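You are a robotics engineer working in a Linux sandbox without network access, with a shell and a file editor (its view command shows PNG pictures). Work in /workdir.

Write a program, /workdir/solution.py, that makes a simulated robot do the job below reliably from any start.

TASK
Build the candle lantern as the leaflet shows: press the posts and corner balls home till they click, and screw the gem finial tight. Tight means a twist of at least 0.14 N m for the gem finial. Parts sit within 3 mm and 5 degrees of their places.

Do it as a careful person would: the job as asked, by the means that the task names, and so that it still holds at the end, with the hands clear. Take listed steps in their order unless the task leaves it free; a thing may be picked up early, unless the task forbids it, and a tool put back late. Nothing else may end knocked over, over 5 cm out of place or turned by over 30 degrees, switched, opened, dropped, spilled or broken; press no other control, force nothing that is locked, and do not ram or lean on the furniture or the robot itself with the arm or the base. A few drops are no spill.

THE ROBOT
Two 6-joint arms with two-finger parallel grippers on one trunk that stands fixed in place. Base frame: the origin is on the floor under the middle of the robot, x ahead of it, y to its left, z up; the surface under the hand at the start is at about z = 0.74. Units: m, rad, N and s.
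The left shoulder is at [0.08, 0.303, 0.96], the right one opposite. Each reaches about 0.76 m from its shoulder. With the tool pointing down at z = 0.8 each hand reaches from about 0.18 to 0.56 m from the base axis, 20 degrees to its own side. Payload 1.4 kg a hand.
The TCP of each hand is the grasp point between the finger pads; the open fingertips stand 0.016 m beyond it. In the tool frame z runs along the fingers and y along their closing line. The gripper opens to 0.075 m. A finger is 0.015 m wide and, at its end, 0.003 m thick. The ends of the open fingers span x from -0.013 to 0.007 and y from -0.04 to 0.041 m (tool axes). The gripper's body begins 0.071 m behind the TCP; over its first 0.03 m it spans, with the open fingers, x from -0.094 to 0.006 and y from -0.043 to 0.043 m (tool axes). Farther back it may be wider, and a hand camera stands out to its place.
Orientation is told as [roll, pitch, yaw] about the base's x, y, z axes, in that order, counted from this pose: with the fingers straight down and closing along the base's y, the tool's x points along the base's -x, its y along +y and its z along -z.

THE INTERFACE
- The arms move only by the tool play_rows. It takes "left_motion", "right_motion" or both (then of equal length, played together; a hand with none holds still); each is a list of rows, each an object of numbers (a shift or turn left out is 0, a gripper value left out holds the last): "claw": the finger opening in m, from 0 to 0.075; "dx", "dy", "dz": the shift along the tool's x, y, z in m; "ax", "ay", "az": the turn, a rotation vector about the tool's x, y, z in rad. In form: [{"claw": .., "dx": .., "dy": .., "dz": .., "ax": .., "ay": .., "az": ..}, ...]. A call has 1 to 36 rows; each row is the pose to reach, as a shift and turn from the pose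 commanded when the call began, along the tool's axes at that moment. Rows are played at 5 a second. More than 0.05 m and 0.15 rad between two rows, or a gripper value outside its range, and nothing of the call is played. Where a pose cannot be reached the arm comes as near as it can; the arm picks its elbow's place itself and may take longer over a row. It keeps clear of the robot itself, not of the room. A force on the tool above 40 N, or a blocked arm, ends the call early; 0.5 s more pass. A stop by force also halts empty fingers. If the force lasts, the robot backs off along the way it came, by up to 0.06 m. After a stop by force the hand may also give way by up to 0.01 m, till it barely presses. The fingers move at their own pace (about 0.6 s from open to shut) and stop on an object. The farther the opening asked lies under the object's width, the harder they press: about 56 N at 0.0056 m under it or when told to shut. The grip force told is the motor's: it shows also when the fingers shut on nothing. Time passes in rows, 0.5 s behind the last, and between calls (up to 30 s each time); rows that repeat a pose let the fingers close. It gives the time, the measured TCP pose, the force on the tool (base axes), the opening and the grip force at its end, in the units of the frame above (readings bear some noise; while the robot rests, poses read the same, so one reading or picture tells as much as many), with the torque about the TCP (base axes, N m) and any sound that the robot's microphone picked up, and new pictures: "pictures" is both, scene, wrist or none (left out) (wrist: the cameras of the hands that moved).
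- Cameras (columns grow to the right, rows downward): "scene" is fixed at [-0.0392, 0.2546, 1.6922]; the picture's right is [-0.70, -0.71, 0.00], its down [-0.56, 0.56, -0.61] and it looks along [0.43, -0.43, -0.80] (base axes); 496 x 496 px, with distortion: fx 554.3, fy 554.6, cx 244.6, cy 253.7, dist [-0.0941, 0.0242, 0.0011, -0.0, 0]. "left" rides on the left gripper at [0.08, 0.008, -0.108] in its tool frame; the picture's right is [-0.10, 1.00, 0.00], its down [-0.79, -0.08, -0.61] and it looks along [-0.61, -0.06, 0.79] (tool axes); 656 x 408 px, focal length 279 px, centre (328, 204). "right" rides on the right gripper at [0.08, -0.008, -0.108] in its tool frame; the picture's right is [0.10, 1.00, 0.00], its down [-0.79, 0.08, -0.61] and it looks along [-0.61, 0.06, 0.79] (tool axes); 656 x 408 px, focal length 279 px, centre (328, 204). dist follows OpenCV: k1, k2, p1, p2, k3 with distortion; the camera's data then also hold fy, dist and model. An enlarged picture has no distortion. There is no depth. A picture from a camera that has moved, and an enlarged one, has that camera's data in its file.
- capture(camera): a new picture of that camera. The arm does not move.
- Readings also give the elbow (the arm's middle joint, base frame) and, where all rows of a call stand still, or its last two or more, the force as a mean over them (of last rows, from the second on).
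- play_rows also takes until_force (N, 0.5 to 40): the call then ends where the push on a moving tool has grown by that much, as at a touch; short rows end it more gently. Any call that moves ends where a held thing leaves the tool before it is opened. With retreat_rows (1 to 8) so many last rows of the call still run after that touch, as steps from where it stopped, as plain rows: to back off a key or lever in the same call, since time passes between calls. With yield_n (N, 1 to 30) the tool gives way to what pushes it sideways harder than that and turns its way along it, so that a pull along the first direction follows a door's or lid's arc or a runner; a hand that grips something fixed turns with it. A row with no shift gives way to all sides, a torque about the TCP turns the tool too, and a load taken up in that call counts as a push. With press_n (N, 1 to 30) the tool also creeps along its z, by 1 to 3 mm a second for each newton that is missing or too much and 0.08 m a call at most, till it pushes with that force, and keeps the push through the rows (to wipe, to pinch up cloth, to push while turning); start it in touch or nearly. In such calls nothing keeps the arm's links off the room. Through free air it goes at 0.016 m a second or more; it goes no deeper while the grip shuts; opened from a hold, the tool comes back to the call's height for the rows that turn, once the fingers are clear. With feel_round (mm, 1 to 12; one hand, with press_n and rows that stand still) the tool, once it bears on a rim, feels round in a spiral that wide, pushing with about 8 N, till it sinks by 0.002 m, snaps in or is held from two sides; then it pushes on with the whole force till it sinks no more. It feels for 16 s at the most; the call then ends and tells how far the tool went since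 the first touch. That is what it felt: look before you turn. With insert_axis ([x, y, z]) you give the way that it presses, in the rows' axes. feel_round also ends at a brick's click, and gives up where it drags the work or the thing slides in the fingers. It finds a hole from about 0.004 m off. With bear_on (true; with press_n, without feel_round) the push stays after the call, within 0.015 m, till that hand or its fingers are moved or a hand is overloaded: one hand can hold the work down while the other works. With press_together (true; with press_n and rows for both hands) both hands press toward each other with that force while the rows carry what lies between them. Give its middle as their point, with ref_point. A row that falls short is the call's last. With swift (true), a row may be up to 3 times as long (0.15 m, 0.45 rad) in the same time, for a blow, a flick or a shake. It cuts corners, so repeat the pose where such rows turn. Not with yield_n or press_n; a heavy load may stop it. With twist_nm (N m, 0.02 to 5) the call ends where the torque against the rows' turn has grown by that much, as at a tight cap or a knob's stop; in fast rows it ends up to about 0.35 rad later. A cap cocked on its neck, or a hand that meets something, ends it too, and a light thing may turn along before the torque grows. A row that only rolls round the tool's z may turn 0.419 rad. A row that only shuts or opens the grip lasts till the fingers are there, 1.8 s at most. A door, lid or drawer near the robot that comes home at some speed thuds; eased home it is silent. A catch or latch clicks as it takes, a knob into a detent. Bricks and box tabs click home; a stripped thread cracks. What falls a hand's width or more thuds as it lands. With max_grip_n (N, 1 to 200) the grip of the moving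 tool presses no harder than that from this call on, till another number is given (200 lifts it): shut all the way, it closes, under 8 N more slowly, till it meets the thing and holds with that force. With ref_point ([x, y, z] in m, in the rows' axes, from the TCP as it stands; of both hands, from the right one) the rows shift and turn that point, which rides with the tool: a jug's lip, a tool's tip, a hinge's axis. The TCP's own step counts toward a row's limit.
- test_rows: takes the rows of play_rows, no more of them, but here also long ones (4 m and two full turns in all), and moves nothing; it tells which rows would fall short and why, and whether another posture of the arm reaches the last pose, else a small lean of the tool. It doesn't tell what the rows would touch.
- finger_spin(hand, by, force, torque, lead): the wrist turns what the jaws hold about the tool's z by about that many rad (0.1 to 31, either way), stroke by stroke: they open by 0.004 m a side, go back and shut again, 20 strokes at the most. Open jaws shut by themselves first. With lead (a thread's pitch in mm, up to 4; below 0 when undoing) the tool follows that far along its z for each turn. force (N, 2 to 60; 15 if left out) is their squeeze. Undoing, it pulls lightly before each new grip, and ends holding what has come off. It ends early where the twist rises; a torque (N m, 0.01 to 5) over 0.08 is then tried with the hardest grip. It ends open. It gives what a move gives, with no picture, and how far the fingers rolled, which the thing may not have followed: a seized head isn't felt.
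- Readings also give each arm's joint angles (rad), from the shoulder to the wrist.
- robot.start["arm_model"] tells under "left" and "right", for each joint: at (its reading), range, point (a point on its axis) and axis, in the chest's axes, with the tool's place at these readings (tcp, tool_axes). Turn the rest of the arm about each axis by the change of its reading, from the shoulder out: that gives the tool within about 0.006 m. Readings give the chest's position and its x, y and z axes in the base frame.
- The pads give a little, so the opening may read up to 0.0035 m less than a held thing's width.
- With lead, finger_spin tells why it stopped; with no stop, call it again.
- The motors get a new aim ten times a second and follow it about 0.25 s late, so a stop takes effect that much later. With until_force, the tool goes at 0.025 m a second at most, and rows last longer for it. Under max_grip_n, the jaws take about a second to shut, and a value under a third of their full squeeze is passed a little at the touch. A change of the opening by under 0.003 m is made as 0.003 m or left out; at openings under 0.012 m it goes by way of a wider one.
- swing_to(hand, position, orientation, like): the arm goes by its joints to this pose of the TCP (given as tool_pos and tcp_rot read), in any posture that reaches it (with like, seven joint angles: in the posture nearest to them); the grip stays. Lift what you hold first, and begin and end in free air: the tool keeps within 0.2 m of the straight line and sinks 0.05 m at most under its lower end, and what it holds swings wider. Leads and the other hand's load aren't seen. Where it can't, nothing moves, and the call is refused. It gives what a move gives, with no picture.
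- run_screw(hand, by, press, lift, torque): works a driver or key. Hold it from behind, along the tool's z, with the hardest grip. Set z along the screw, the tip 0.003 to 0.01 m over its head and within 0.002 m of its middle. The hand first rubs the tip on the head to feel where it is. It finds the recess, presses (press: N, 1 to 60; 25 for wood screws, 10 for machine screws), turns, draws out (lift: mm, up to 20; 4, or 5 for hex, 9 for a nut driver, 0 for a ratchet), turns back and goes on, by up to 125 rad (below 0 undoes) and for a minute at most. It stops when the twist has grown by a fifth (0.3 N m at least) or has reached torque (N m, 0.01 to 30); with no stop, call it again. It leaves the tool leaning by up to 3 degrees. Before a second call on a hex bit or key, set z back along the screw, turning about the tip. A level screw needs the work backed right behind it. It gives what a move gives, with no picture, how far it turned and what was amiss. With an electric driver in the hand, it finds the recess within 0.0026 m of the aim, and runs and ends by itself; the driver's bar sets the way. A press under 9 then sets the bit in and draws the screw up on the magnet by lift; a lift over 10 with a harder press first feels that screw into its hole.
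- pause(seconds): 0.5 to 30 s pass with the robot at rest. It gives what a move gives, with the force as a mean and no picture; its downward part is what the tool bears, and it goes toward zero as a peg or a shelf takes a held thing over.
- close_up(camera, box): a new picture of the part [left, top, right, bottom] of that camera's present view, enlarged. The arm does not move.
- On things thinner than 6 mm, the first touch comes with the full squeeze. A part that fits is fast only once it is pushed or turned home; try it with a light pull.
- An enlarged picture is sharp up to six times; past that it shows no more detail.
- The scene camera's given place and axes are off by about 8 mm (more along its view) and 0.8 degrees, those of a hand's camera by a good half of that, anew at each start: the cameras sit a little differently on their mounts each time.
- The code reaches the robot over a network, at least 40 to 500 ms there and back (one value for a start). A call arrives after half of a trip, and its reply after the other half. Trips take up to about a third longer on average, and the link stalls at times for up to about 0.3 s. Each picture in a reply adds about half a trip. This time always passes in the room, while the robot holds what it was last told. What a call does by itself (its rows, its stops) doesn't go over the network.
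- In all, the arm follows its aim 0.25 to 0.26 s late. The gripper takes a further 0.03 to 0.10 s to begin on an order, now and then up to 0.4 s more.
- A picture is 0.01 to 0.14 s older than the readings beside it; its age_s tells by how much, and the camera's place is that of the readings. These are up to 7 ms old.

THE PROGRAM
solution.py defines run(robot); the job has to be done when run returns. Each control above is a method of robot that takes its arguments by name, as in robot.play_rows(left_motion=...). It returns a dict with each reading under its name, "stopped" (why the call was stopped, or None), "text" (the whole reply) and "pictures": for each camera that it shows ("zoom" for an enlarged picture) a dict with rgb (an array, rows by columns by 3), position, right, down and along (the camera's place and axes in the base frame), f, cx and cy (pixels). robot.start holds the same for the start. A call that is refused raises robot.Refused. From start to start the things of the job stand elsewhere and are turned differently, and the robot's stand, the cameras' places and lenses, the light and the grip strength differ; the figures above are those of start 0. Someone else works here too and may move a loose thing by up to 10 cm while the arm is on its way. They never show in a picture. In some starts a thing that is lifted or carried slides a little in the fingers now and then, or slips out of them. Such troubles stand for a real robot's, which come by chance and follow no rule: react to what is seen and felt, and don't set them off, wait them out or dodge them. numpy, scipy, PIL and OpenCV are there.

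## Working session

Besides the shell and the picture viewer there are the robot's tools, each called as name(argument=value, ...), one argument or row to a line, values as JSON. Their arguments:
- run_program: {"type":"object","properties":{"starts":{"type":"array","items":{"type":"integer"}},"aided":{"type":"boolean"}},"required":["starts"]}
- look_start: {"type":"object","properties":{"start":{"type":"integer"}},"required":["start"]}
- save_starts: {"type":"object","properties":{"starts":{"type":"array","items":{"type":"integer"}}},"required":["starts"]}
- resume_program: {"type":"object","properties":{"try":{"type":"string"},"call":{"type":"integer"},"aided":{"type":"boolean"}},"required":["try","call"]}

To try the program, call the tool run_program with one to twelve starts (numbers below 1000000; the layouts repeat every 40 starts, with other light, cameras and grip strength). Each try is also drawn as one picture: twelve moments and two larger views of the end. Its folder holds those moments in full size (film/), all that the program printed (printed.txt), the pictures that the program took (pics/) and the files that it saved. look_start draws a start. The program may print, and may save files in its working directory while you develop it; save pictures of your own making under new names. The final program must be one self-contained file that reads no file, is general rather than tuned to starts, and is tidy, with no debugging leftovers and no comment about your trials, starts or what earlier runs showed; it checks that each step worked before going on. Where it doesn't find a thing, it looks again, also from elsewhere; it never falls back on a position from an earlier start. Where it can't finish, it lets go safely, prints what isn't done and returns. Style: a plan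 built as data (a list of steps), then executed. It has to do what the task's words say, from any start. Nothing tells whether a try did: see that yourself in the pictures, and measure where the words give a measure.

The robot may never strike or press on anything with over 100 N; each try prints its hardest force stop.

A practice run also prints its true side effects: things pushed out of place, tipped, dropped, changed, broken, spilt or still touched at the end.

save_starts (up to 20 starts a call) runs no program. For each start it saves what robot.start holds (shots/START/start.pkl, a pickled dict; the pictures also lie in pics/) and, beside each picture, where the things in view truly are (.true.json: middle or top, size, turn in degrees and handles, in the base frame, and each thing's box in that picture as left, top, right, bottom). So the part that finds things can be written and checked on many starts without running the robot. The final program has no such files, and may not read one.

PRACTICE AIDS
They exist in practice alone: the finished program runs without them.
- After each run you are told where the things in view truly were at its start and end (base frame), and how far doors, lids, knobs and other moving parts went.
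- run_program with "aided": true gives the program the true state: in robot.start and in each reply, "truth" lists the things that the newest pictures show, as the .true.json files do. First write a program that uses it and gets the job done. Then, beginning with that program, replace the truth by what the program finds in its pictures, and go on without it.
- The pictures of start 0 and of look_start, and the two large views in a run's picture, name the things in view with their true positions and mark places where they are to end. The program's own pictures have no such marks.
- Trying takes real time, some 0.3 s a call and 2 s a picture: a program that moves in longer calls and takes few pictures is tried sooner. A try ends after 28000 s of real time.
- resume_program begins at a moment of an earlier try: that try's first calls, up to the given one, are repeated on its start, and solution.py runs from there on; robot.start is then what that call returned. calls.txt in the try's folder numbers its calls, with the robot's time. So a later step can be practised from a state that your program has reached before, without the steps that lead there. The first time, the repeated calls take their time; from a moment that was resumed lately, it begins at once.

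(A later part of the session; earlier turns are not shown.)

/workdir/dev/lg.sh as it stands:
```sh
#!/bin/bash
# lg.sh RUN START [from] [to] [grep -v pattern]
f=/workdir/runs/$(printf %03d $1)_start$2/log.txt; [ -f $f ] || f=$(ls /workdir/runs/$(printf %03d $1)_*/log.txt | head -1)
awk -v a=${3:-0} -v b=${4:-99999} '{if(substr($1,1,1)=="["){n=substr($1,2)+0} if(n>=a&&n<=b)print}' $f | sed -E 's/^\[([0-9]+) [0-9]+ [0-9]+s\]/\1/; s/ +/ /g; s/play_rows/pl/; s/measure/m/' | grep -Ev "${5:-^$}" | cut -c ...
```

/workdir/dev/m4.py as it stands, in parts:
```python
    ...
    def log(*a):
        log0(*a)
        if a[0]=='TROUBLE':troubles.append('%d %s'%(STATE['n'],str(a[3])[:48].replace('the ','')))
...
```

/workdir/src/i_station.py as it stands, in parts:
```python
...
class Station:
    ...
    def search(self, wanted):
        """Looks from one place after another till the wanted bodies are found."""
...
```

```bash
cd /workdir && W=125 dev/lg.sh 30 15 1 170 | grep -E "candle" | head -30; W=200 dev/lg.sh 32 27 755 775 ' m '; grep SHORT runs/032_start27/log.txt | cut -c1-200; for f in runs/03[02]_start*/log.txt; do grep -m2 CHECKPOINT $f | tail -1 | cut -d' ' -f1 | tr -d '[\n'; echo -n ' '; done
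```

```text
16 examine candle sup 0.41 seen 0.58 col 0.93 [ 0.41 -0.1 0.76] tilt 94/90
27 examine candle sup 0.31 seen 0.89 col 0.90 [ 0.29 -0.18 0.76] tilt 94/90
36 examine candle sup 0.50 seen 0.85 col 0.93 [ 0.19 -0.42 0.77] tilt 11/0
37 examine candle sup 0.14 seen 0.58 col 0.97 [ 0.41 -0.47 0.76] tilt 100/90
42 examine candle sup 0.32 seen 0.70 col 0.93 [ 0.4 -0.1 0.76] tilt 97/90
47 examine candle sup 0.40 seen 0.60 col 1.00 [ 0.45 -0.49 0.76] tilt 95/90
48 examine candle sup 0.30 seen 0.85 col 1.00 [ 0.44 -0.48 0.78] tilt 75/90
57 examine candle sup 0.49 seen 1.00 col 0.90 [ 0.19 -0.41 0.76] tilt 7/0
62 examine candle sup 0.34 seen 0.73 col 0.97 [ 0.4 -0.1 0.77] tilt 96/90
63 examine candle sup 0.19 seen 0.85 col 0.97 [ 0.29 -0.15 0.76] tilt 92/90
64 examine candle sup 0.15 seen 0.75 col 0.87 [ 0.3 -0.12 0.76] tilt 93/90
65 examine candle sup 0.11 seen 0.71 col 0.70 [ 0.31 -0.08 0.77] tilt 9/0
74 examine candle sup 0.17 seen 0.58 col 0.67 [ 0.28 -0.22 0.76] tilt 84/90
75 examine candle sup 0.16 seen 0.64 col 0.97 [ 0.29 -0.15 0.77] tilt 93/90
79 examine candle sup 0.24 seen 0.33 col 0.97 [ 0.33 -0.09 0.76] tilt 92/90
80 examine candle sup 0.40 seen 0.53 col 0.83 [ 0.4 -0.12 0.76] tilt 95/90
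81 examine candle sup 0.29 seen 0.74 col 0.83 [ 0.44 -0.35 0.78] tilt 19/0
86 examine candle sup 0.41 seen 0.93 col 0.53 [ 0.19 -0.42 0.77] tilt 4/0
90 examine candle sup 0.95 seen 0.19 col 0.93 [ 0.39 -0.14 0.76] tilt 92/90
91 examine candle sup 0.35 seen 0.81 col 0.73 [ 0.2 -0.44 0.76] tilt 87/90
95 examine candle sup 0.37 seen 0.31 col 1.00 [ 0.32 -0.11 0.76] tilt 101/90
96 examine candle sup 0.37 seen 0.86 col 0.97 [ 0.18 -0.43 0.77] tilt 85/90
97 examine candle sup 0.54 seen 0.59 col 0.93 [ 0.29 -0.19 0.76] tilt 90/90
98 examine candle sup 0.50 seen 0.83 col 1.00 [ 0.39 -0.11 0.77] tilt 89/90
101 TROUBLE plinth within reach : cannot find the candle
106 examine candle sup 0.34 seen 0.80 col 0.93 [ 0.4 -0.1 0.76] tilt 92/90
107 examine candle sup 0.35 seen 0.76 col 0.93 [ 0.28 -0.17 0.77] tilt 94/90
108 examine candle sup 0.20 seen 0.50 col 0.90 [ 0.31 -0.09 0.75] tilt 103/90
109 examine candle sup 0.43 seen 0.92 col 0.70 [ 0.41 -0.3 0.77] tilt 93/90
114 examine candle sup 0.80 seen 0.98 col 0.93 [ 0.19 -0.42 0.78] tilt 21/0
757 pl r 3 [-4.65 0.47 17.5 0.53 -0.5 0.04] F[-2. 2. 1.] T[ 0.03 0.08 -0.03] w34.3 
760 pl r 3 [-0.5 1.1 21.04 -0.27 -0.54 -0.13] F[-1. 0. 1.] T[0.04 0. 0. ] w34.3 
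761 pl r 1 [ 1.11 -0.32 0.09 0.03 -0.13 0.03] F[ 1. -1. 0.] T[0.03 0. 0.03] w34.3 
762 pl r 1 [ 0.08 -0.02 -1.28 -0.2 0.03 -0.09] F[ 1. -2. -2.] T[-0.02 -0.03 -0.01] w34.3 
763 pl r 1 [ 0.11 -0.04 -1.73 0.02 0.09 -0.1 ] F[ 3. -1. -1.] T[-0.02 -0.02 0.01] w34.3 
764 pl r 2 [0. 0. 0. 0. 0. 0.] F[ 2. -1. 0.] T[-0.01 -0.01 0.02] w21.5 
765 pl r 6 [ 2.16 -0.85 -35.11 0.09 -0.01 -0.06] F[ 0. -0. -1.] T[-0.04 -0.05 0.01] w21.5 
767 PLACE costs [1.9 1.9 1.91]
769 pl r 30 [ 420.1 -301.12 -236.97 -140.8 24.49 -137.08] F[ 1. 1. -1.] T[ 0. 0.07 -0.02] w21.5 
771 pl l 24 [ 350.95 -280.57 -79.05 79.06 -58.59 115.6 ] F[0. 3. 2.] T[ 0.05 0.03 -0.03] w30.0 
772 TROUBLE far left ball : the hole of the ball 1 does not show
773 PLACE costs [ 3.75 3.75 1000000.84]
774 pl l 24 [ 197.12 65.68 -405.79 -80.07 59.08 -115.16] F[-5. -5. -4.] T[ 0. -0.07 -0.07] w30.0 
[1029 1260 213s]    SHORT right hand out of reach, approached as far as the arm can: row 4 (row 4: joint 4 at its end (1 is at the shoulder); short by 0.008 m and 0.0 rad)
[1030 1261 213s]    SHORT right hand out of reach, approached as far as the arm can: row 1 (row 1: joint 4 at its end (1 is at the shoulder); short by 0.004 m and 0.0 rad)
[1031 1262 213s]    SHORT right hand out of reach, approached as far as the arm can: row 1 (row 1: joint 4 at its end (1 is at the shoulder); short by 0.006 m and 0.0 rad)
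84 63 47 68 114 72 117 48 60 58 100 99 69 150 106 87 70 78 50 85 
```

```bash
cd /workdir && grep -l -i crack runs/03*/log.txt; grep -ho "'heard': '[^']*'" runs/03[02]*/log.txt | sort | uniq -c; python - <<'E'
import glob,re,numpy as np
for d in sorted(glob.glob('/workdir/runs/03[02]_start*')):
    L=open(d+'/log.txt').read().split('\n');t=[];tq=[]
    for i,l in enumerate(L):
        m=re.search(r'TURNED (\w+) (\S+) \[(.*?)\] roof (\S+)',l)
        if m:t.append((m[1]=='True',float(m[2]),float(m[3].split()[2]),float(m[4])))
        if 'twist_nm' in l and 'stopped' in l:tq.append(re.search(r'T\[(.*?)\]',l)[1].split()[2])
    if t:print(d[-11:],'n',len(t),'total %.0f'%sum(x[1] for x in t),'first met at %.0f'%sum(x[1] for x in t[:[x[0] for x in t].index(True)+1]),[(int(x[0]),round(x[1]),round(x[2],1),round(x[3])) for x in t[-4:]],tq)
E
```

```text
    147 'heard': 'snap'
/030_start0 n 20 total -2130 first met at -2128 [(0, -44, 0.1, 0), (0, -44, -0.2, 0), (1, -18, 0.0, 0), (1, -2, -0.1, -2)] ['-0.04', '0.06']
030_start11 n 13 total -2119 first met at -2116 [(0, -44, 0.1, 0), (0, -44, 0.0, 0), (1, -39, 0.0, 0), (1, -2, 0.1, 0)] ['-0.02', '-0.01']
030_start12 n 18 total -2124 first met at -2122 [(0, -44, 0.2, 0), (0, -44, 0.1, 0), (1, -16, -0.0, 0), (1, -2, -0.1, 1)] ['0.03', '-0.05']
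030_start13 n 17 total -2116 first met at -2114 [(0, -44, 0.1, 0), (0, -44, -0.0, 0), (1, -40, -0.1, 0), (1, -2, -0.0, 1)] ['0.', '-0.05']
030_start15 n 17 total -2121 first met at -2119 [(0, -44, 0.1, 0), (0, -45, -0.2, 0), (1, -27, -0.2, 1), (1, -2, -0.1, 1)] ['0.01', '-0.07']
030_start17 n 16 total -2120 first met at -2117 [(0, -45, 0.2, 1), (0, -44, 0.2, -1), (1, -43, -0.0, 0), (1, -3, 0.1, 2)] ['0.03', '-0.07']
030_start18 n 20 total -2123 first met at -2121 [(0, -44, -0.2, 0), (0, -44, -0.3, -1), (1, -15, -0.1, 0), (1, -2, -0.3, 1)] ['0.01', '-0.02']
030_start19 n 17 total -2116 first met at -2113 [(0, -44, 0.2, 0), (0, -44, 0.0, 0), (1, -39, -0.1, 1), (1, -3, -0.1, 0)] ['-0.06', '0.']
/030_start7 n 18 total -2116 first met at -2115 [(0, -44, 0.1, 0), (0, -44, 0.1, 0), (1, -35, 0.3, 1), (1, -1, 0.4, 1)] ['0.02', '0.']
032_start20 n 18 total -2127 first met at -2125 [(0, -44, -0.0, -1), (0, -44, -0.2, 0), (1, -21, -0.4, 1), (1, -1, -0.3, 0)] ['-0.08', '0.02']
032_start21 n 16 total -2118 first met at -2116 [(0, -44, -0.1, 0), (0, -44, -0.0, 0), (1, -39, 0.1, 1), (1, -2, -0.0, 0)] ['-0.05', '-0.03']
032_start22 n 17 total -2127 first met at -2125 [(0, -45, 0.3, -1), (0, -44, -0.2, 0), (1, -20, -0.0, -1), (1, -2, -0.1, -2)] ['-0.06', '-0.02']
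032_start23 n 18 total -2113 first met at -2110 [(0, -44, 0.2, 0), (0, -44, -0.1, 0), (1, -18, -0.1, 0), (1, -3, 0.1, 1)] ['-0.03', '-0.04']
032_start24 n 17 total -2127 first met at -2125 [(0, -45, -0.1, 0), (0, -44, -0.1, 0), (1, -20, -0.1, -1), (1, -2, -0.1, -1)] ['-0.01', '-0.02']
032_start26 n 17 total -2120 first met at -2118 [(0, -44, 0.8, 0), (0, -44, 0.2, 0), (1, -25, -0.1, 0), (1, -2, -0.0, 1)] ['-0.04', '-0.08']
032_start27 n 18 total -2125 first met at -2120 [(0, -45, -0.2, 0), (0, -44, -0.5, 0), (1, -3, -0.0, 1), (1, -5, 0.1, -1)] ['-0.05', '0.']
032_start28 n 17 total -2109 first met at -2107 [(0, -45, -0.0, 0), (0, -44, -0.2, 0), (1, -20, -0.0, 0), (1, -2, 0.3, 2)] ['0.04', '-0.11']
032_start29 n 18 total -2124 first met at -2122 [(0, -44, 0.1, 0), (0, -45, -0.1, 0), (1, -30, -0.2, 0), (1, -2, -0.3, 0)] ['-0.01', '-0.01']
```

```bash
cd /workdir; ls; wc -l src/*.py; cat dev/build.sh; cat dev/m2.py
```

```text
dev
log.txt
mont.py
pics
runs
shots
solution.py
src
start0
tmp
   117 src/a_geom.py
   138 src/b_shape.py
   198 src/c_parts.py
   319 src/d_vision.py
    80 src/e_kin.py
   106 src/f_belief.py
   226 src/g_arm.py
   154 src/h_room.py
   386 src/i_station.py
   169 src/j_grasps.py
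   526 src/k_skills.py
    76 src/l_plan.py
  2495 total
#!/bin/bash
# build.sh [dev-main]: solution.py from the modules (+ hook and a dev main)
cd /workdir
if [ -n "$1" ]; then cat src/*.py dev/hook.py dev/$1.py > solution.py; else cat src/*.py > solution.py; fi
python -c "import solution" && wc -l solution.py; rm -rf __pycache__
RESUME=None;UPTO=99
def FIX(S):pass
def run(robot):
    spy=Spy(robot);S=None;troubles=[]
    global log
    log0=log
    def log(*a):
        log0(*a)
        if a[0]=='TROUBLE':troubles.append('%d %s'%(STATE['n'],str(a[3])[:48].replace('the ','')))
    try:
        if RESUME:
            S=restore(spy,RESUME if isinstance(RESUME,str) else RESUME(robot));FIX(S)
        else:
            S=Builder(spy);S.done=0
        STATE['S']=S
        while S.done<min(UPTO,len(PLAN)):
            step=PLAN[S.done];checkpoint(S,step.name)
            carry_out(S,step);S.done+=1
        checkpoint(S,'end')
    except Trouble as e:print('STOP',step.name,e)
    except Cap:print('CAP',step.name)
    except Exception:log(traceback.format_exc());print(traceback.format_exc()[-500:])
    STATE['cap']=STATE['n']+200
    try:report(S);withdraw(S)
    except (Exception,Cap):log(traceback.format_exc());print(traceback.format_exc()[-300:])
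    print('calls',STATE['n'],'done',S.done,'; '.join(troubles)[:400])
```

```bash
cd /workdir; cat src/a_geom.py src/b_shape.py src/c_parts.py
```

```text
import collections
import functools
import itertools
import math
import re

import cv2
import numpy as np
from scipy.linalg import block_diag
from scipy.sparse.csgraph import dijkstra
from scipy.spatial import ConvexHull
from scipy.spatial.transform import Rotation

# ---------------------------------------------------------------------------
# Poses
# ---------------------------------------------------------------------------

MM = 0.001
DEG = math.pi / 180
UP = np.array([0.0, 0.0, 1.0])
FINGERS_DOWN = np.diag([-1.0, 1.0, -1.0])


def unit(v):
    v = np.asarray(v, float)
    return v / np.maximum(np.linalg.norm(v, axis=-1, keepdims=True), 1e-12)


def turn(vector):
    return cv2.Rodrigues(np.asarray(vector, float))[0]


def turn_of(R):
    return Rotation.from_matrix(R).as_rotvec()


def pose(p=(0, 0, 0), R=None):
    T = np.eye(4)
    T[:3, 3] = p
    if R is not None:
        T[:3, :3] = R
    return T


def yawed(angle):
    return pose(R=turn(UP * angle))


def inv(T):
    return pose(-T[:3, :3].T @ T[:3, 3], T[:3, :3].T)


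def moved(T, points):
    return np.asarray(points, float) @ T[:3, :3].T + T[:3, 3]


def raised(T, height):
    return pose(UP * height) @ T


def lifted(height):
    return lambda T: raised(T, height)


def backed(distance):
    """Takes tool poses back along their own z."""
    return lambda T: T @ pose((0, 0, -distance))


def swivelled(angle, point):
    """A turn of the room about the vertical through a point."""
    return pose(point) @ yawed(angle) @ pose(-np.asarray(point))


def nudged(T, step):
    """T shifted by step[:3] and turned by step[3:] about its own origin, in the outer axes."""
    return pose(T[:3, 3] + step[:3], turn(step[3:]) @ T[:3, :3])


def gap(A, B):
    """The step that nudges B onto A."""
    return np.r_[A[:3, 3] - B[:3, 3], turn_of(A[:3, :3] @ B[:3, :3].T)]


def between(start, end, stride, angle):
    """Poses that lead from start to end in even steps of at most this length and angle."""
    step = gap(end, start)
    count = math.ceil(max(np.linalg.norm(step[:3]) / stride, np.linalg.norm(step[3:]) / angle, 0.1))
    return [nudged(start, step * (k + 1) / count) for k in range(count)]


def likeness(tools, T):
    """Near 1 for the poses that are much like T, falling to 0."""
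    apart = np.linalg.norm(tools[..., :3, 3] - T[:3, 3], axis=-1)
    return np.exp(-(apart / 0.2) ** 2 - (3 - (tools[..., :3, :3] * T[:3, :3]).sum((-1, -2))) / 0.3)


def cross_matrix(v):
    return np.array([[0, -v[2], v[1]], [v[2], 0, -v[0]], [-v[1], v[0], 0]])


def yaw_of(T):
    return math.atan2(T[1, 0] - T[0, 1], T[0, 0] + T[1, 1])


def tilt_of(T):
    return math.acos(np.clip(T[2, 2], -1, 1))


def tool_pose(p, yaw=0.0, tilt=0.0, lean=0.0):
    """Fingers down, then leant about the finger width, tilted away from the camera, and yawed."""
    return pose(p, turn([0, 0, yaw]) @ turn([0, -tilt, 0]) @ turn([lean, 0, 0]) @ FINGERS_DOWN)


def spread(shift, angle):
    """A pose covariance from standard deviations."""
    return np.diag(np.r_[np.broadcast_to(shift, 3), np.broadcast_to(angle, 3)] ** 2)


# ---------------------------------------------------------------------------
# Shapes: edges for the cameras, convex solids for occlusion and clearance
# ---------------------------------------------------------------------------

def hull_planes(corners):
    planes = ConvexHull(corners).equations
    return planes[np.unique(np.round(planes, 5), axis=0, return_index=True)[1]]


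def box_corners(x, y, z):
    return np.array(list(itertools.product(x, y, z)), float)


class Shape:
    """Built from profiles given in mm as (half width, height, weight of that rim), bottom to top
    along the outside; a rim of weight 0 is not looked for."""

    def __init__(self, spacing=2.0):
        self.spacing = spacing
        self.marks = np.zeros((0, 14))
        self.cones, self.spheres, self.solids, self.corners = [], [], [], []

    def line(self, a, b, normal_a, normal_b, weight=1.0, dark=0):
        """dark: +1 if the side of normal_b looks darker than that of normal_a, -1 if lighter."""
        a, b = np.array(a, float), np.array(b, float)
        length = np.linalg.norm(b - a)
        count = max(1, round(length / self.spacing))
        share = weight * min(1.0, length / count / self.spacing)
        tangent = unit(b - a)
        if np.dot(np.cross(normal_a, normal_b), tangent) < 0:
            tangent = -tangent
        rest = np.r_[tangent, unit(normal_a), unit(normal_b), share, dark]
        if weight > 0:
            at = a + np.outer((np.arange(count) + 0.5) / count, b - a)
            self.marks = np.vstack([self.marks, np.c_[at * MM, np.tile(rest, (count, 1))]])
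        return self

    def lathe(self, profile, sides=0, at=(0, 0), ribs=1.0, stretch=(1, 1), dark=0, phase=0.5):
        """A body of revolution (sides=0) or a prism with that many sides."""
        count = sides or max(12, round(2 * math.pi * max(p[0] for p in profile) / self.spacing))
        angles = (np.arange(count + 1) + phase) * 2 * math.pi / count
        ring = np.c_[np.cos(angles), np.sin(angles)]
        faces = unit(ring[1:] + ring[:-1])
        ring = ring / math.cos(math.pi / count) * stretch
        slopes = [unit([q[1] - p[1], p[0] - q[0]]) for p, q in zip(profile, profile[1:])]

        def corner(level, k):
            return np.r_[at + ring[k] * profile[level][0], profile[level][1]]

        def normal(level, k):
            return np.r_[faces[k % count] * slopes[level][0], slopes[level][1]]

        for level, k in itertools.product(range(1, len(profile) - 1), range(count)):
            self.line(corner(level, k), corner(level, k + 1), normal(level - 1, k), normal(level, k),
                      profile[level][2], dark)
        for level, (p, q) in enumerate(zip(profile, profile[1:])):
            if p[1] == q[1] or not ribs:
                continue
            if sides:
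                for k in range(count):
                    self.line(corner(level, k), corner(level + 1, k), normal(level, k - 1), normal(level, k), ribs)
            elif q[1] > p[1]:
                self.cones.append((np.array(at) * MM, np.array([p[:2], q[:2]]) * MM, ribs))
        return self

    def solid(self, corners):
        corners = np.array(corners, float) * MM
        self.solids.append(hull_planes(corners))
        self.corners.append(corners)
        return self

    def block(self, profile, sides=12, at=(0, 0), phase=0.5):
        angles = (np.arange(sides) + phase) * 2 * math.pi / sides
        ring = np.c_[np.cos(angles), np.sin(angles)] / (math.cos(math.pi / sides) if sides < 12 else 1)
        return self.solid([np.r_[at + r * point, z] for r, z in profile for point in ring])

    def box(self, x, y, z, top=1.0, foot=0.2, ribs=0.3):
        profile = [(0, z[0], 0), (1, z[0], foot), (1, z[1], top), (0, z[1], 0)]
        self.lathe(profile, 4, (np.mean(x), np.mean(y)), ribs, (np.ptp(x) / 2, np.ptp(y) / 2))
        return self.solid(box_corners(x, y, z))

    def add(self, other, T):
        marks = other.marks.copy()
        marks[:, :12] = (marks[:, :12].reshape(-1, 3) @ T[:3, :3].T).reshape(-1, 12)
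        marks[:, :3] += T[:3, 3]
        self.marks = np.vstack([self.marks, marks * np.r_[np.ones(12), other.spacing / self.spacing, 1]])
        for corners in other.corners:
            self.solid(moved(T, corners) / MM)
        return self

    def edges(self, eye):
        """Points, tangents, weights and dark sides of the edges turned towards an eye (own frame)."""
        m = self.marks
        sight = unit(eye - m[:, :3])
        facing_a, facing_b = (m[:, 6:9] * sight).sum(1), (m[:, 9:12] * sight).sum(1)
        keep = np.maximum(facing_a, facing_b) > 0.02
        sliver = (np.minimum(facing_a, facing_b) > 0) & (np.minimum(facing_a, facing_b) < 0.08)
        found = [np.c_[m[:, :6], m[:, 12] * np.where(sliver, 0.3, 1), m[:, 13]][keep]]
        for at, ((r0, z0), (r1, z1)), weight in self.cones:
            out, up = unit([z1 - z0, r0 - r1])
            flat = eye[:2] - at
            cosine = (out * r0 - up * (eye[2] - z0)) / (out * np.linalg.norm(flat) + 1e-12)
            if abs(cosine) < 0.95:
                count = max(1, round((z1 - z0) / MM / self.spacing))
                for side in (1, -1):
                    angle = math.atan2(flat[1], flat[0]) + side * math.acos(cosine)
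                    way = np.array([math.cos(angle), math.sin(angle)])
                    a, b = np.r_[at + r0 * way, z0], np.r_[at + r1 * way, z1]
                    points = a + np.outer((np.arange(count) + 0.5) / count, b - a)
                    found.append(np.c_[points, np.tile(np.r_[unit(b - a), weight, 0], (count, 1))])
        for radius, cut in self.spheres:
            distance = np.linalg.norm(eye)
            a = unit(np.cross(eye, np.eye(3)[np.argmin(np.abs(eye))]))
            b = np.cross(eye / distance, a)
            angles = np.linspace(0, 2 * math.pi, 72, endpoint=False)[:, None]
            rim = np.cos(angles) * a + np.sin(angles) * b
            points = eye * (radius / distance) ** 2 + rim * radius * math.sqrt(1 - (radius / distance) ** 2)
            found.append(np.c_[points, np.cross(eye / distance, rim), np.ones(72), np.zeros(72)][points[:, 2] > cut])
        found = np.vstack(found)
        return found[:, :3], found[:, 3:6], found[:, 6], found[:, 7]

    def hides(self, eye, points, margin=-0.25 * MM):
        """Which points lie behind or inside the solids, grown by the margin (own frame)."""
        hidden = np.zeros(len(points), bool)
        for planes in self.solids:
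            at_eye = planes[:, :3] @ eye + planes[:, 3] - margin
            at_point = points @ planes[:, :3].T + planes[:, 3] - margin
            crossing = at_eye / np.where(at_eye == at_point, 1e-12, at_eye - at_point)
            enter = np.where((at_eye > 0) & (at_point <= 0), crossing, 0).max(1)
            leave = np.where((at_eye <= 0) & (at_point > 0), crossing, 1).min(1)
            hidden |= (enter < leave) & ~((at_eye > 0) & (at_point > 0)).any(1)
        return hidden

    def distance(self, points):
        """A lower bound of each point's distance to the solids, negative inside (own frame)."""
        return np.min([(points @ planes[:, :3].T + planes[:, 3]).max(1) for planes in self.solids], axis=0)


# ---------------------------------------------------------------------------
# The kit (mm; each part's z is up as it sits in the lantern)
# ---------------------------------------------------------------------------

TABLE = 0.74
MAT = 8 * MM
CORNERS = np.array([(1, 1), (-1, 1), (-1, -1), (1, -1)])
QUARTERS = [turn(UP * k * math.pi / 2) for k in range(4)]
RACK_PITCH = 68
RACK_PLACES = (np.arange(4) - 1.5) * RACK_PITCH
X, Y, Z = np.eye(3)


def plinth_shape():
    s = Shape().lathe([(66, 2, 0), (70, 7, 0.5), (66, 11, 0), (66, 20, 1), (0, 20, 0)], 4, ribs=0)
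    s.lathe([(66, 20, 0), (31.9, 20, 0.2), (31.9, 25.5, 0.6), (27.1, 25.5, 0.6), (27.1, 20, 0)], ribs=0)
    for corner in CORNERS:
        s.lathe([(9, 20, 0), (5.3, 20, 2), (5.3, 10, 0)], 4, 50 * corner, ribs=0, dark=1)
    return s.block([(66, 0), (66, 20)], 4).block([(70, 0), (70, 9)], 4).block([(31.9, 20), (31.9, 25.5)])


def cup_shape():
    s = Shape().lathe([(24.5, 0, 0), (26, 1.5, 0.7), (26, 24, 1), (21.1, 24, 1), (19.7, 22, 0.4), (19.7, 4, 0)])
    return s.block([(26, 0), (26, 24)])


def candle_shape():
    s = Shape().lathe([(17.3, 0, 0), (19, 1.7, 1), (19, 46.5, 1), (0, 46.5, 0)])
    s.lathe([(2, 48, 0), (4.3, 53.5, 0), (0.7, 67, 0)])
    return s.block([(19, 0), (19, 46)]).block([(3.5, 46), (0.5, 67)], 4)


def post_shape():
    s = Shape()
    for R in QUARTERS:
        s.line(R @ (9, 9, 0), R @ (9, 9, 100), R @ X, R @ Y)
        for out, side in (R.T[:2], R.T[1::-1]):
            foot, flare, mouth = 9 * out + 2 * side, 9 * out + 2 * side + 96 * Z, 9 * out + 3.5 * side + 100 * Z
            s.line(foot, flare, out, -side, 0.7).line(flare, mouth, out, Z / 2 - side)
            s.line(mouth, 9 * (out + side) + 100 * Z, out, Z, 2).line(mouth, 3.5 * (out + side) + 100 * Z, Z, Z / 2 - side, 2)
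            s.line(foot, 9 * (out + side), out, -Z, 2)
        s.solid(np.vstack([box_corners((2, 9), (2, 9), (0, 96)), box_corners((3.5, 9), (3.5, 9), (100,))]) @ R.T)
    s.lathe([(9, 100, 0), (3.9, 100, 1), (3.9, 105, 0), (2.2, 106.7, 1), (0, 106.7, 0)]).block([(3.9, 100), (3.9, 105), (2.2, 107)])
    s.lathe([(0, -10, 0), (3.5, -10, 1), (5, -8.5, 1), (5, 0, 0)], 4)
    return s.block([(3.5, -10), (5, -8.5), (5, 0)], 4).block([(4, 0), (4, 100)], 4)


def pane_shape():
    s = Shape(3).box((-44, 44), (-1.5, 1.5), (0, 98), 1, 1, 1)
    window = np.array([(-36, 0, 8), (36, 0, 8), (36, 0, 90), (-36, 0, 90)])
    for face, (a, b) in itertools.product((Y, -Y), zip(window, np.roll(window, -1, 0))):
        s.line(a + 1.5 * face, b + 1.5 * face, face, face + 0.01 * (49 * Z - (a + b) / 2), 0.5)
    return s


def frame_shape():
    s = Shape().lathe([(37, 14.3, 0), (37, 0, 0.3), (64, 0, 0.5), (64, 14.3, 1), (37, 14.3, 1), (37, 0, 0)], 4, ribs=0.5)
    for corner, R in zip(CORNERS, QUARTERS):
        s.lathe([(9, 14.3, 0), (2.9, 14.3, 1), (2.9, 20.3, 0), (2, 21.5, 1), (0, 21.5, 0)], 0, 53 * corner)
        s.solid(box_corners((37, 64), (-64, 64), (0, 14)) @ R.T).block([(2.9, 14), (2.9, 21.7)], 4, 53 * corner)
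    return s


def ball_shape():
    s = Shape(1).lathe([(3.2, 0, 0), (3.2, -7, 0.5), (4.2, -8, 1), (8.26, -8, 1), (11.5, -2, 0)], ribs=0)
    s.spheres.append((11.5 * MM, -8 * MM))
    return s.block([(8.26, -8), (11, -3), (11, 3), (8, 8), (3, 11)])


def roof_shape():
    s = Shape().lathe([(0, 0, 0), (40, 0, 0.5), (40, 4, 1), (15, 22, 0.7), (15, 38, 1), (0, 38, 0)], 4)
    s.lathe([(9, 38, 0), (2.4, 38, 1), (2.4, 46, 0), (1.8, 47, 0.5), (0, 47, 0)]).block([(2.2, 38), (2.2, 47)], 4)
    return s.block([(40, 0), (40, 4), (15, 22)], 4).block([(15, 22), (15, 38)], 4).block([(36, -6), (36, 0)], 4)


def finial_shape():
    profile = [(8.4, 0), (13, 5), (13, 16), (7.5, 24.1)]
    s = Shape(1.5).lathe([(4, 0, 0)] + [(*p, 1) for p in profile] + [(0, 24.1, 0)], 8)
    return s.lathe([(3.3, 3, 0), (3.3, 0.1, 1.5), (3.8, 0, 0.7), (7, 0, 0)], 8, ribs=0, dark=-1).block(profile, 8)


def rack_shape():
    """The tray of the walls; its origin is on the table, in the middle of the row of posts."""
    s = Shape(6).box((-142, 149), (-29, 188), (0, 8), ribs=0).box((149, 155), (-29, 187), (0, 35), 0.3, 0, 0.3)
    s.box((-123.5, 123.5), (-15, 15), (8, 20), 0.7)
    for x, side in itertools.product(RACK_PLACES, (1, -1)):
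        s.box((x + 2.2 * side, x + 10 * side)[::side], (75, 164), (8, 24.5), 0.5, 0.1)
    return s


def tray_shape():
    return Shape(6).box((-145, 145), (-128.5, 128.5), (0, 8), ribs=0).box((145, 151), (-128.5, 128.5), (0, 32), 0.3, 0, 0.3)


# A finger's sections: z, the x of its back edge, and the y of its inner and outer face.
FINGER = np.array([(16, -6.5, 0, 2.8), (-11, -30, 0.8, 7.6), (-25, -53, 1.7, 13.5), (-35, -95, 2.4, 17.6),
                   (-50, -95, 3, 24)])
FINGER_FRONT = 5.6


@functools.lru_cache(maxsize=None)
def hand_shape(opening):
    """The gripper at an opening in whole tenths of a mm; its edges are those that its own camera sees."""
    s = Shape()
    for side in (1, -1):
        def at(x, y, z):
            return x, side * (y + opening / 20), z
        for a, b, other, weight in (((0, 16), (2.8, 16), Z, 3), ((2.8, 16), (7.6, -11), side * Y, 1),
                                    ((7.6, -11), (19.7, -40), side * Y, 1), ((0, 16), (0.8, -11), -side * Y, 0.3),
                                    ((0.8, -11), (2.7, -40), -side * Y, 0.3)):
            s.line(at(FINGER_FRONT, *a), at(FINGER_FRONT, *b), X, other, weight)
        s.line(at(-6.5, 0, 16), at(-30.3, 0.7, -12), -side * Y, Z - X).line(at(-6.5, 0, 16), at(FINGER_FRONT, 0, 16), -side * Y, Z)
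        for pair in zip(FINGER, FINGER[1:]):
            s.solid([at(x, y, z) for z, back, *faces in pair for x in (back, FINGER_FRONT) for y in faces])
    half = max(46, opening / 20 + 24)
    s.solid(box_corners((-97, 8), (-half, half), (-85, -50))).solid(box_corners((-97, -10), (-33, 33), (-200, -85)))
    return s


@functools.lru_cache(maxsize=None)
def hand_hull(opening):
    """The gripper with its camera, at an opening in whole mm."""
    s = Shape().add(hand_shape(10 * opening), np.eye(4))
    return s.solid(box_corners((64, 104), (-22, 22), (-134, -92))).solid(box_corners((-10, 70), (-10, 10), (-140, -110)))


# Colours as ranges of warmth, (red - blue) / (red + blue), and of brightness relative to the table.
TEAL, GOLD, SLATE = (-1, -0.25, 0.15, 9), (0.36, 1, 0.2, 9), (-0.3, 0.04, 0.2, 0.95)
PALE, GREY, TOP = (-0.12, 0.16, 0.66, 9), (-0.15, 0.15, 0.3, 9), (0.03, 1, 0.65, 9)


class Kind:
    """spins: how many turns about z look the same (0: round). rests: the tilt, height and roll of each way that it
    can lie. It is gripped along its y, where it is width thick, at one of the pinches (x, y, z, cost), with the
    fingertips reaching depth beyond. entry: how far above its seat it comes clear. drop: how far above its place it
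    may be let go. echoes: the shifts at which it looks partly like itself. slants: how far the fingers may be askew
    to its faces when they take it."""

    def __init__(self, shape, spins, tint, rests=((0, 0),), width=0, pinches=(), depth=0, entry=0, leans=(0,),
                 twists=(0,), core=None, drop=0, echoes=(), slants=(0,)):
        self.shape, self.spins, self.tint, self.width, self.entry = shape, spins, tint, width * MM, entry * MM
        self.drop, self.stands, self.slants = drop * MM, rests[0][0] == 0, slants
        self.echoes = [pose(side * shift * MM) for shift in echoes for side in (1, -1)]
        self.deep = entry > 50                              # it slides a long way down between guides
        self.narrowest = max(self.width - 3.5 * MM, MM)     # the least that the soft pads read when they hold it
        self.rests = [pose(UP * height * MM, turn(Y * tilt * DEG) @ turn(UP * sum(roll) * DEG))
                      for tilt, height, *roll in rests]
        self.corners = np.vstack(shape.corners)
        self.middle = (self.corners.min(0) + self.corners.max(0)) / 2
        self.radius = np.linalg.norm(self.corners - self.middle, axis=1).max()
        inside = np.random.default_rng(0).uniform(self.corners.min(0), self.corners.max(0), (2000, 3))
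        self.core = inside[shape.distance(inside) < -MM][:30] if core is None else np.array(core) * MM
        self.turns = np.array([yawed(a) for a in np.linspace(0, 2 * math.pi, spins or 24, endpoint=False)])
        self.pad = np.array([-2, 0, FINGER[0, 0] - depth]) * MM
        self.top = max((pinch[2] * MM for pinch in pinches), default=0) + self.pad[2]
        ways = list(itertools.product(pinches, twists, np.arange(-180, 180, 12), leans))
        self.grasps = np.array([tool_pose(np.array(pinch[:3]) * MM, *np.radians(angles)) @ pose(-self.pad)
                                for pinch, *angles in ways])
        self.awkward = np.array([pinch[3] + (lean / 22) ** 2 for pinch, _, _, lean in ways])

    def slanted(self, grasps, slant):
        return grasps @ pose(self.pad, turn(X * slant * DEG)) @ pose(-self.pad)

    def yaws(self, rest, step):
        """The turns about the vertical that are worth telling apart when it lies in this way."""
        upright = abs(rest[2, 2]) > 0.99
        span = {0: 0, 1: 40 * DEG}.get(self.spins, 2 * math.pi / max(self.spins, 1)) if upright else 2 * math.pi
        count = max(1, math.ceil(span / step))
        return (np.arange(count) - count // 2) * span / count


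PANE_BORDER = [(x, 0, z) for x in range(-40, 41, 10) for z in (54, 74, 94) if abs(x) == 40 or z == 94]
PANE_PINCHES = [(0, 0, 86, 1), (-14, 0, 76, 0), (14, 0, 76, 0), (-26, 0, 86, 2), (26, 0, 86, 2)]
PLINTH = Kind(plinth_shape(), 4, PALE, ((0, 0),), 63.8, [(0, 0, 23, 0)], 2, 8, twists=range(0, 360, 15))
PLINTH.turns = PLINTH.turns[:1]     # it keeps its heading when it is moved
CUP = Kind(cup_shape(), 0, GOLD, ((0, 0), (180, 24), (90, 26)), 52, [(0, 0, 18, 0)], 9, 5)
CANDLE = Kind(candle_shape(), 0, PALE, ((0, 0), (90, 19)), 38, [(0, 0, 33, 0), (0, 0, 14, 0.5)], 9, 21)
POST = Kind(post_shape(), 4, GREY, ((90, 9),), 18, [(0, 0, 78, 0), (0, 0, 89, 1), (0, 0, 45, 3)], 8, 10)
MIRROR, PANE = (Kind(pane_shape(), 2, tint, ((90, 1.5, 90),), 3, PANE_PINCHES, 10, 98, core=PANE_BORDER,
                     slants=range(-20, 21, 5)) for tint in (GOLD, GREY))
FRAME = Kind(frame_shape(), 4, PALE, ((0, 0),), 27, [(0, y, z, z / 2 - 4) for y in (50.5, -50.5) for z in (8, 10)], 5, 7,
             echoes=(27 * X, 27 * Y))
BALL = Kind(ball_shape(), 0, GREY, ((0, 9),), 23, [(0, 0, 0, 0)], 4.5, 8, (0, -14, 14, -28, 28), drop=2)
ROOF = Kind(roof_shape(), 4, (-0.12, 0.16, 0.45, 9), ((0, 6),), 30, [(0, 0, 31, 0)], 6, 7)
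FINIAL = Kind(finial_shape(), 8, TEAL, ((0, 0), (180, 24), (90, 13), (124.2, 19.8), (47.4, 6.2)), 27.5, [(0, 0, 11, 0)], 6, 3)

POST_HOLES = [pose((x * MM, 0, 20 * MM)) for x in RACK_PLACES]
PANE_SLOTS = [pose((x * MM, 120 * MM, MAT), QUARTERS[1]) for x in RACK_PLACES]
TRAY = Kind(tray_shape(), 1, SLATE)
RACK = Kind(rack_shape(), 1, SLATE, core=list(itertools.product(range(-130, 131, 30), (-24, 30, 55, 178), (8,))))
FULL_RACK = Kind(functools.reduce(lambda shape, hole: shape.add(POST.shape, hole), POST_HOLES, rack_shape()), 1, SLATE,
                 core=RACK.core / MM)
# Stretches along the open lanes of the rack's mat: inside its near end, past its far end, inside that, and before the near end.
MAT_ENDS = np.array([list(itertools.product(x + np.arange(-18, 19, 9), (-23, 28, 40, 52, 64, 178), (4,)))
                     for x in (-108, 185, 115, -176)]) * MM
FLAT = (PLINTH, TRAY, RACK, FULL_RACK)
```

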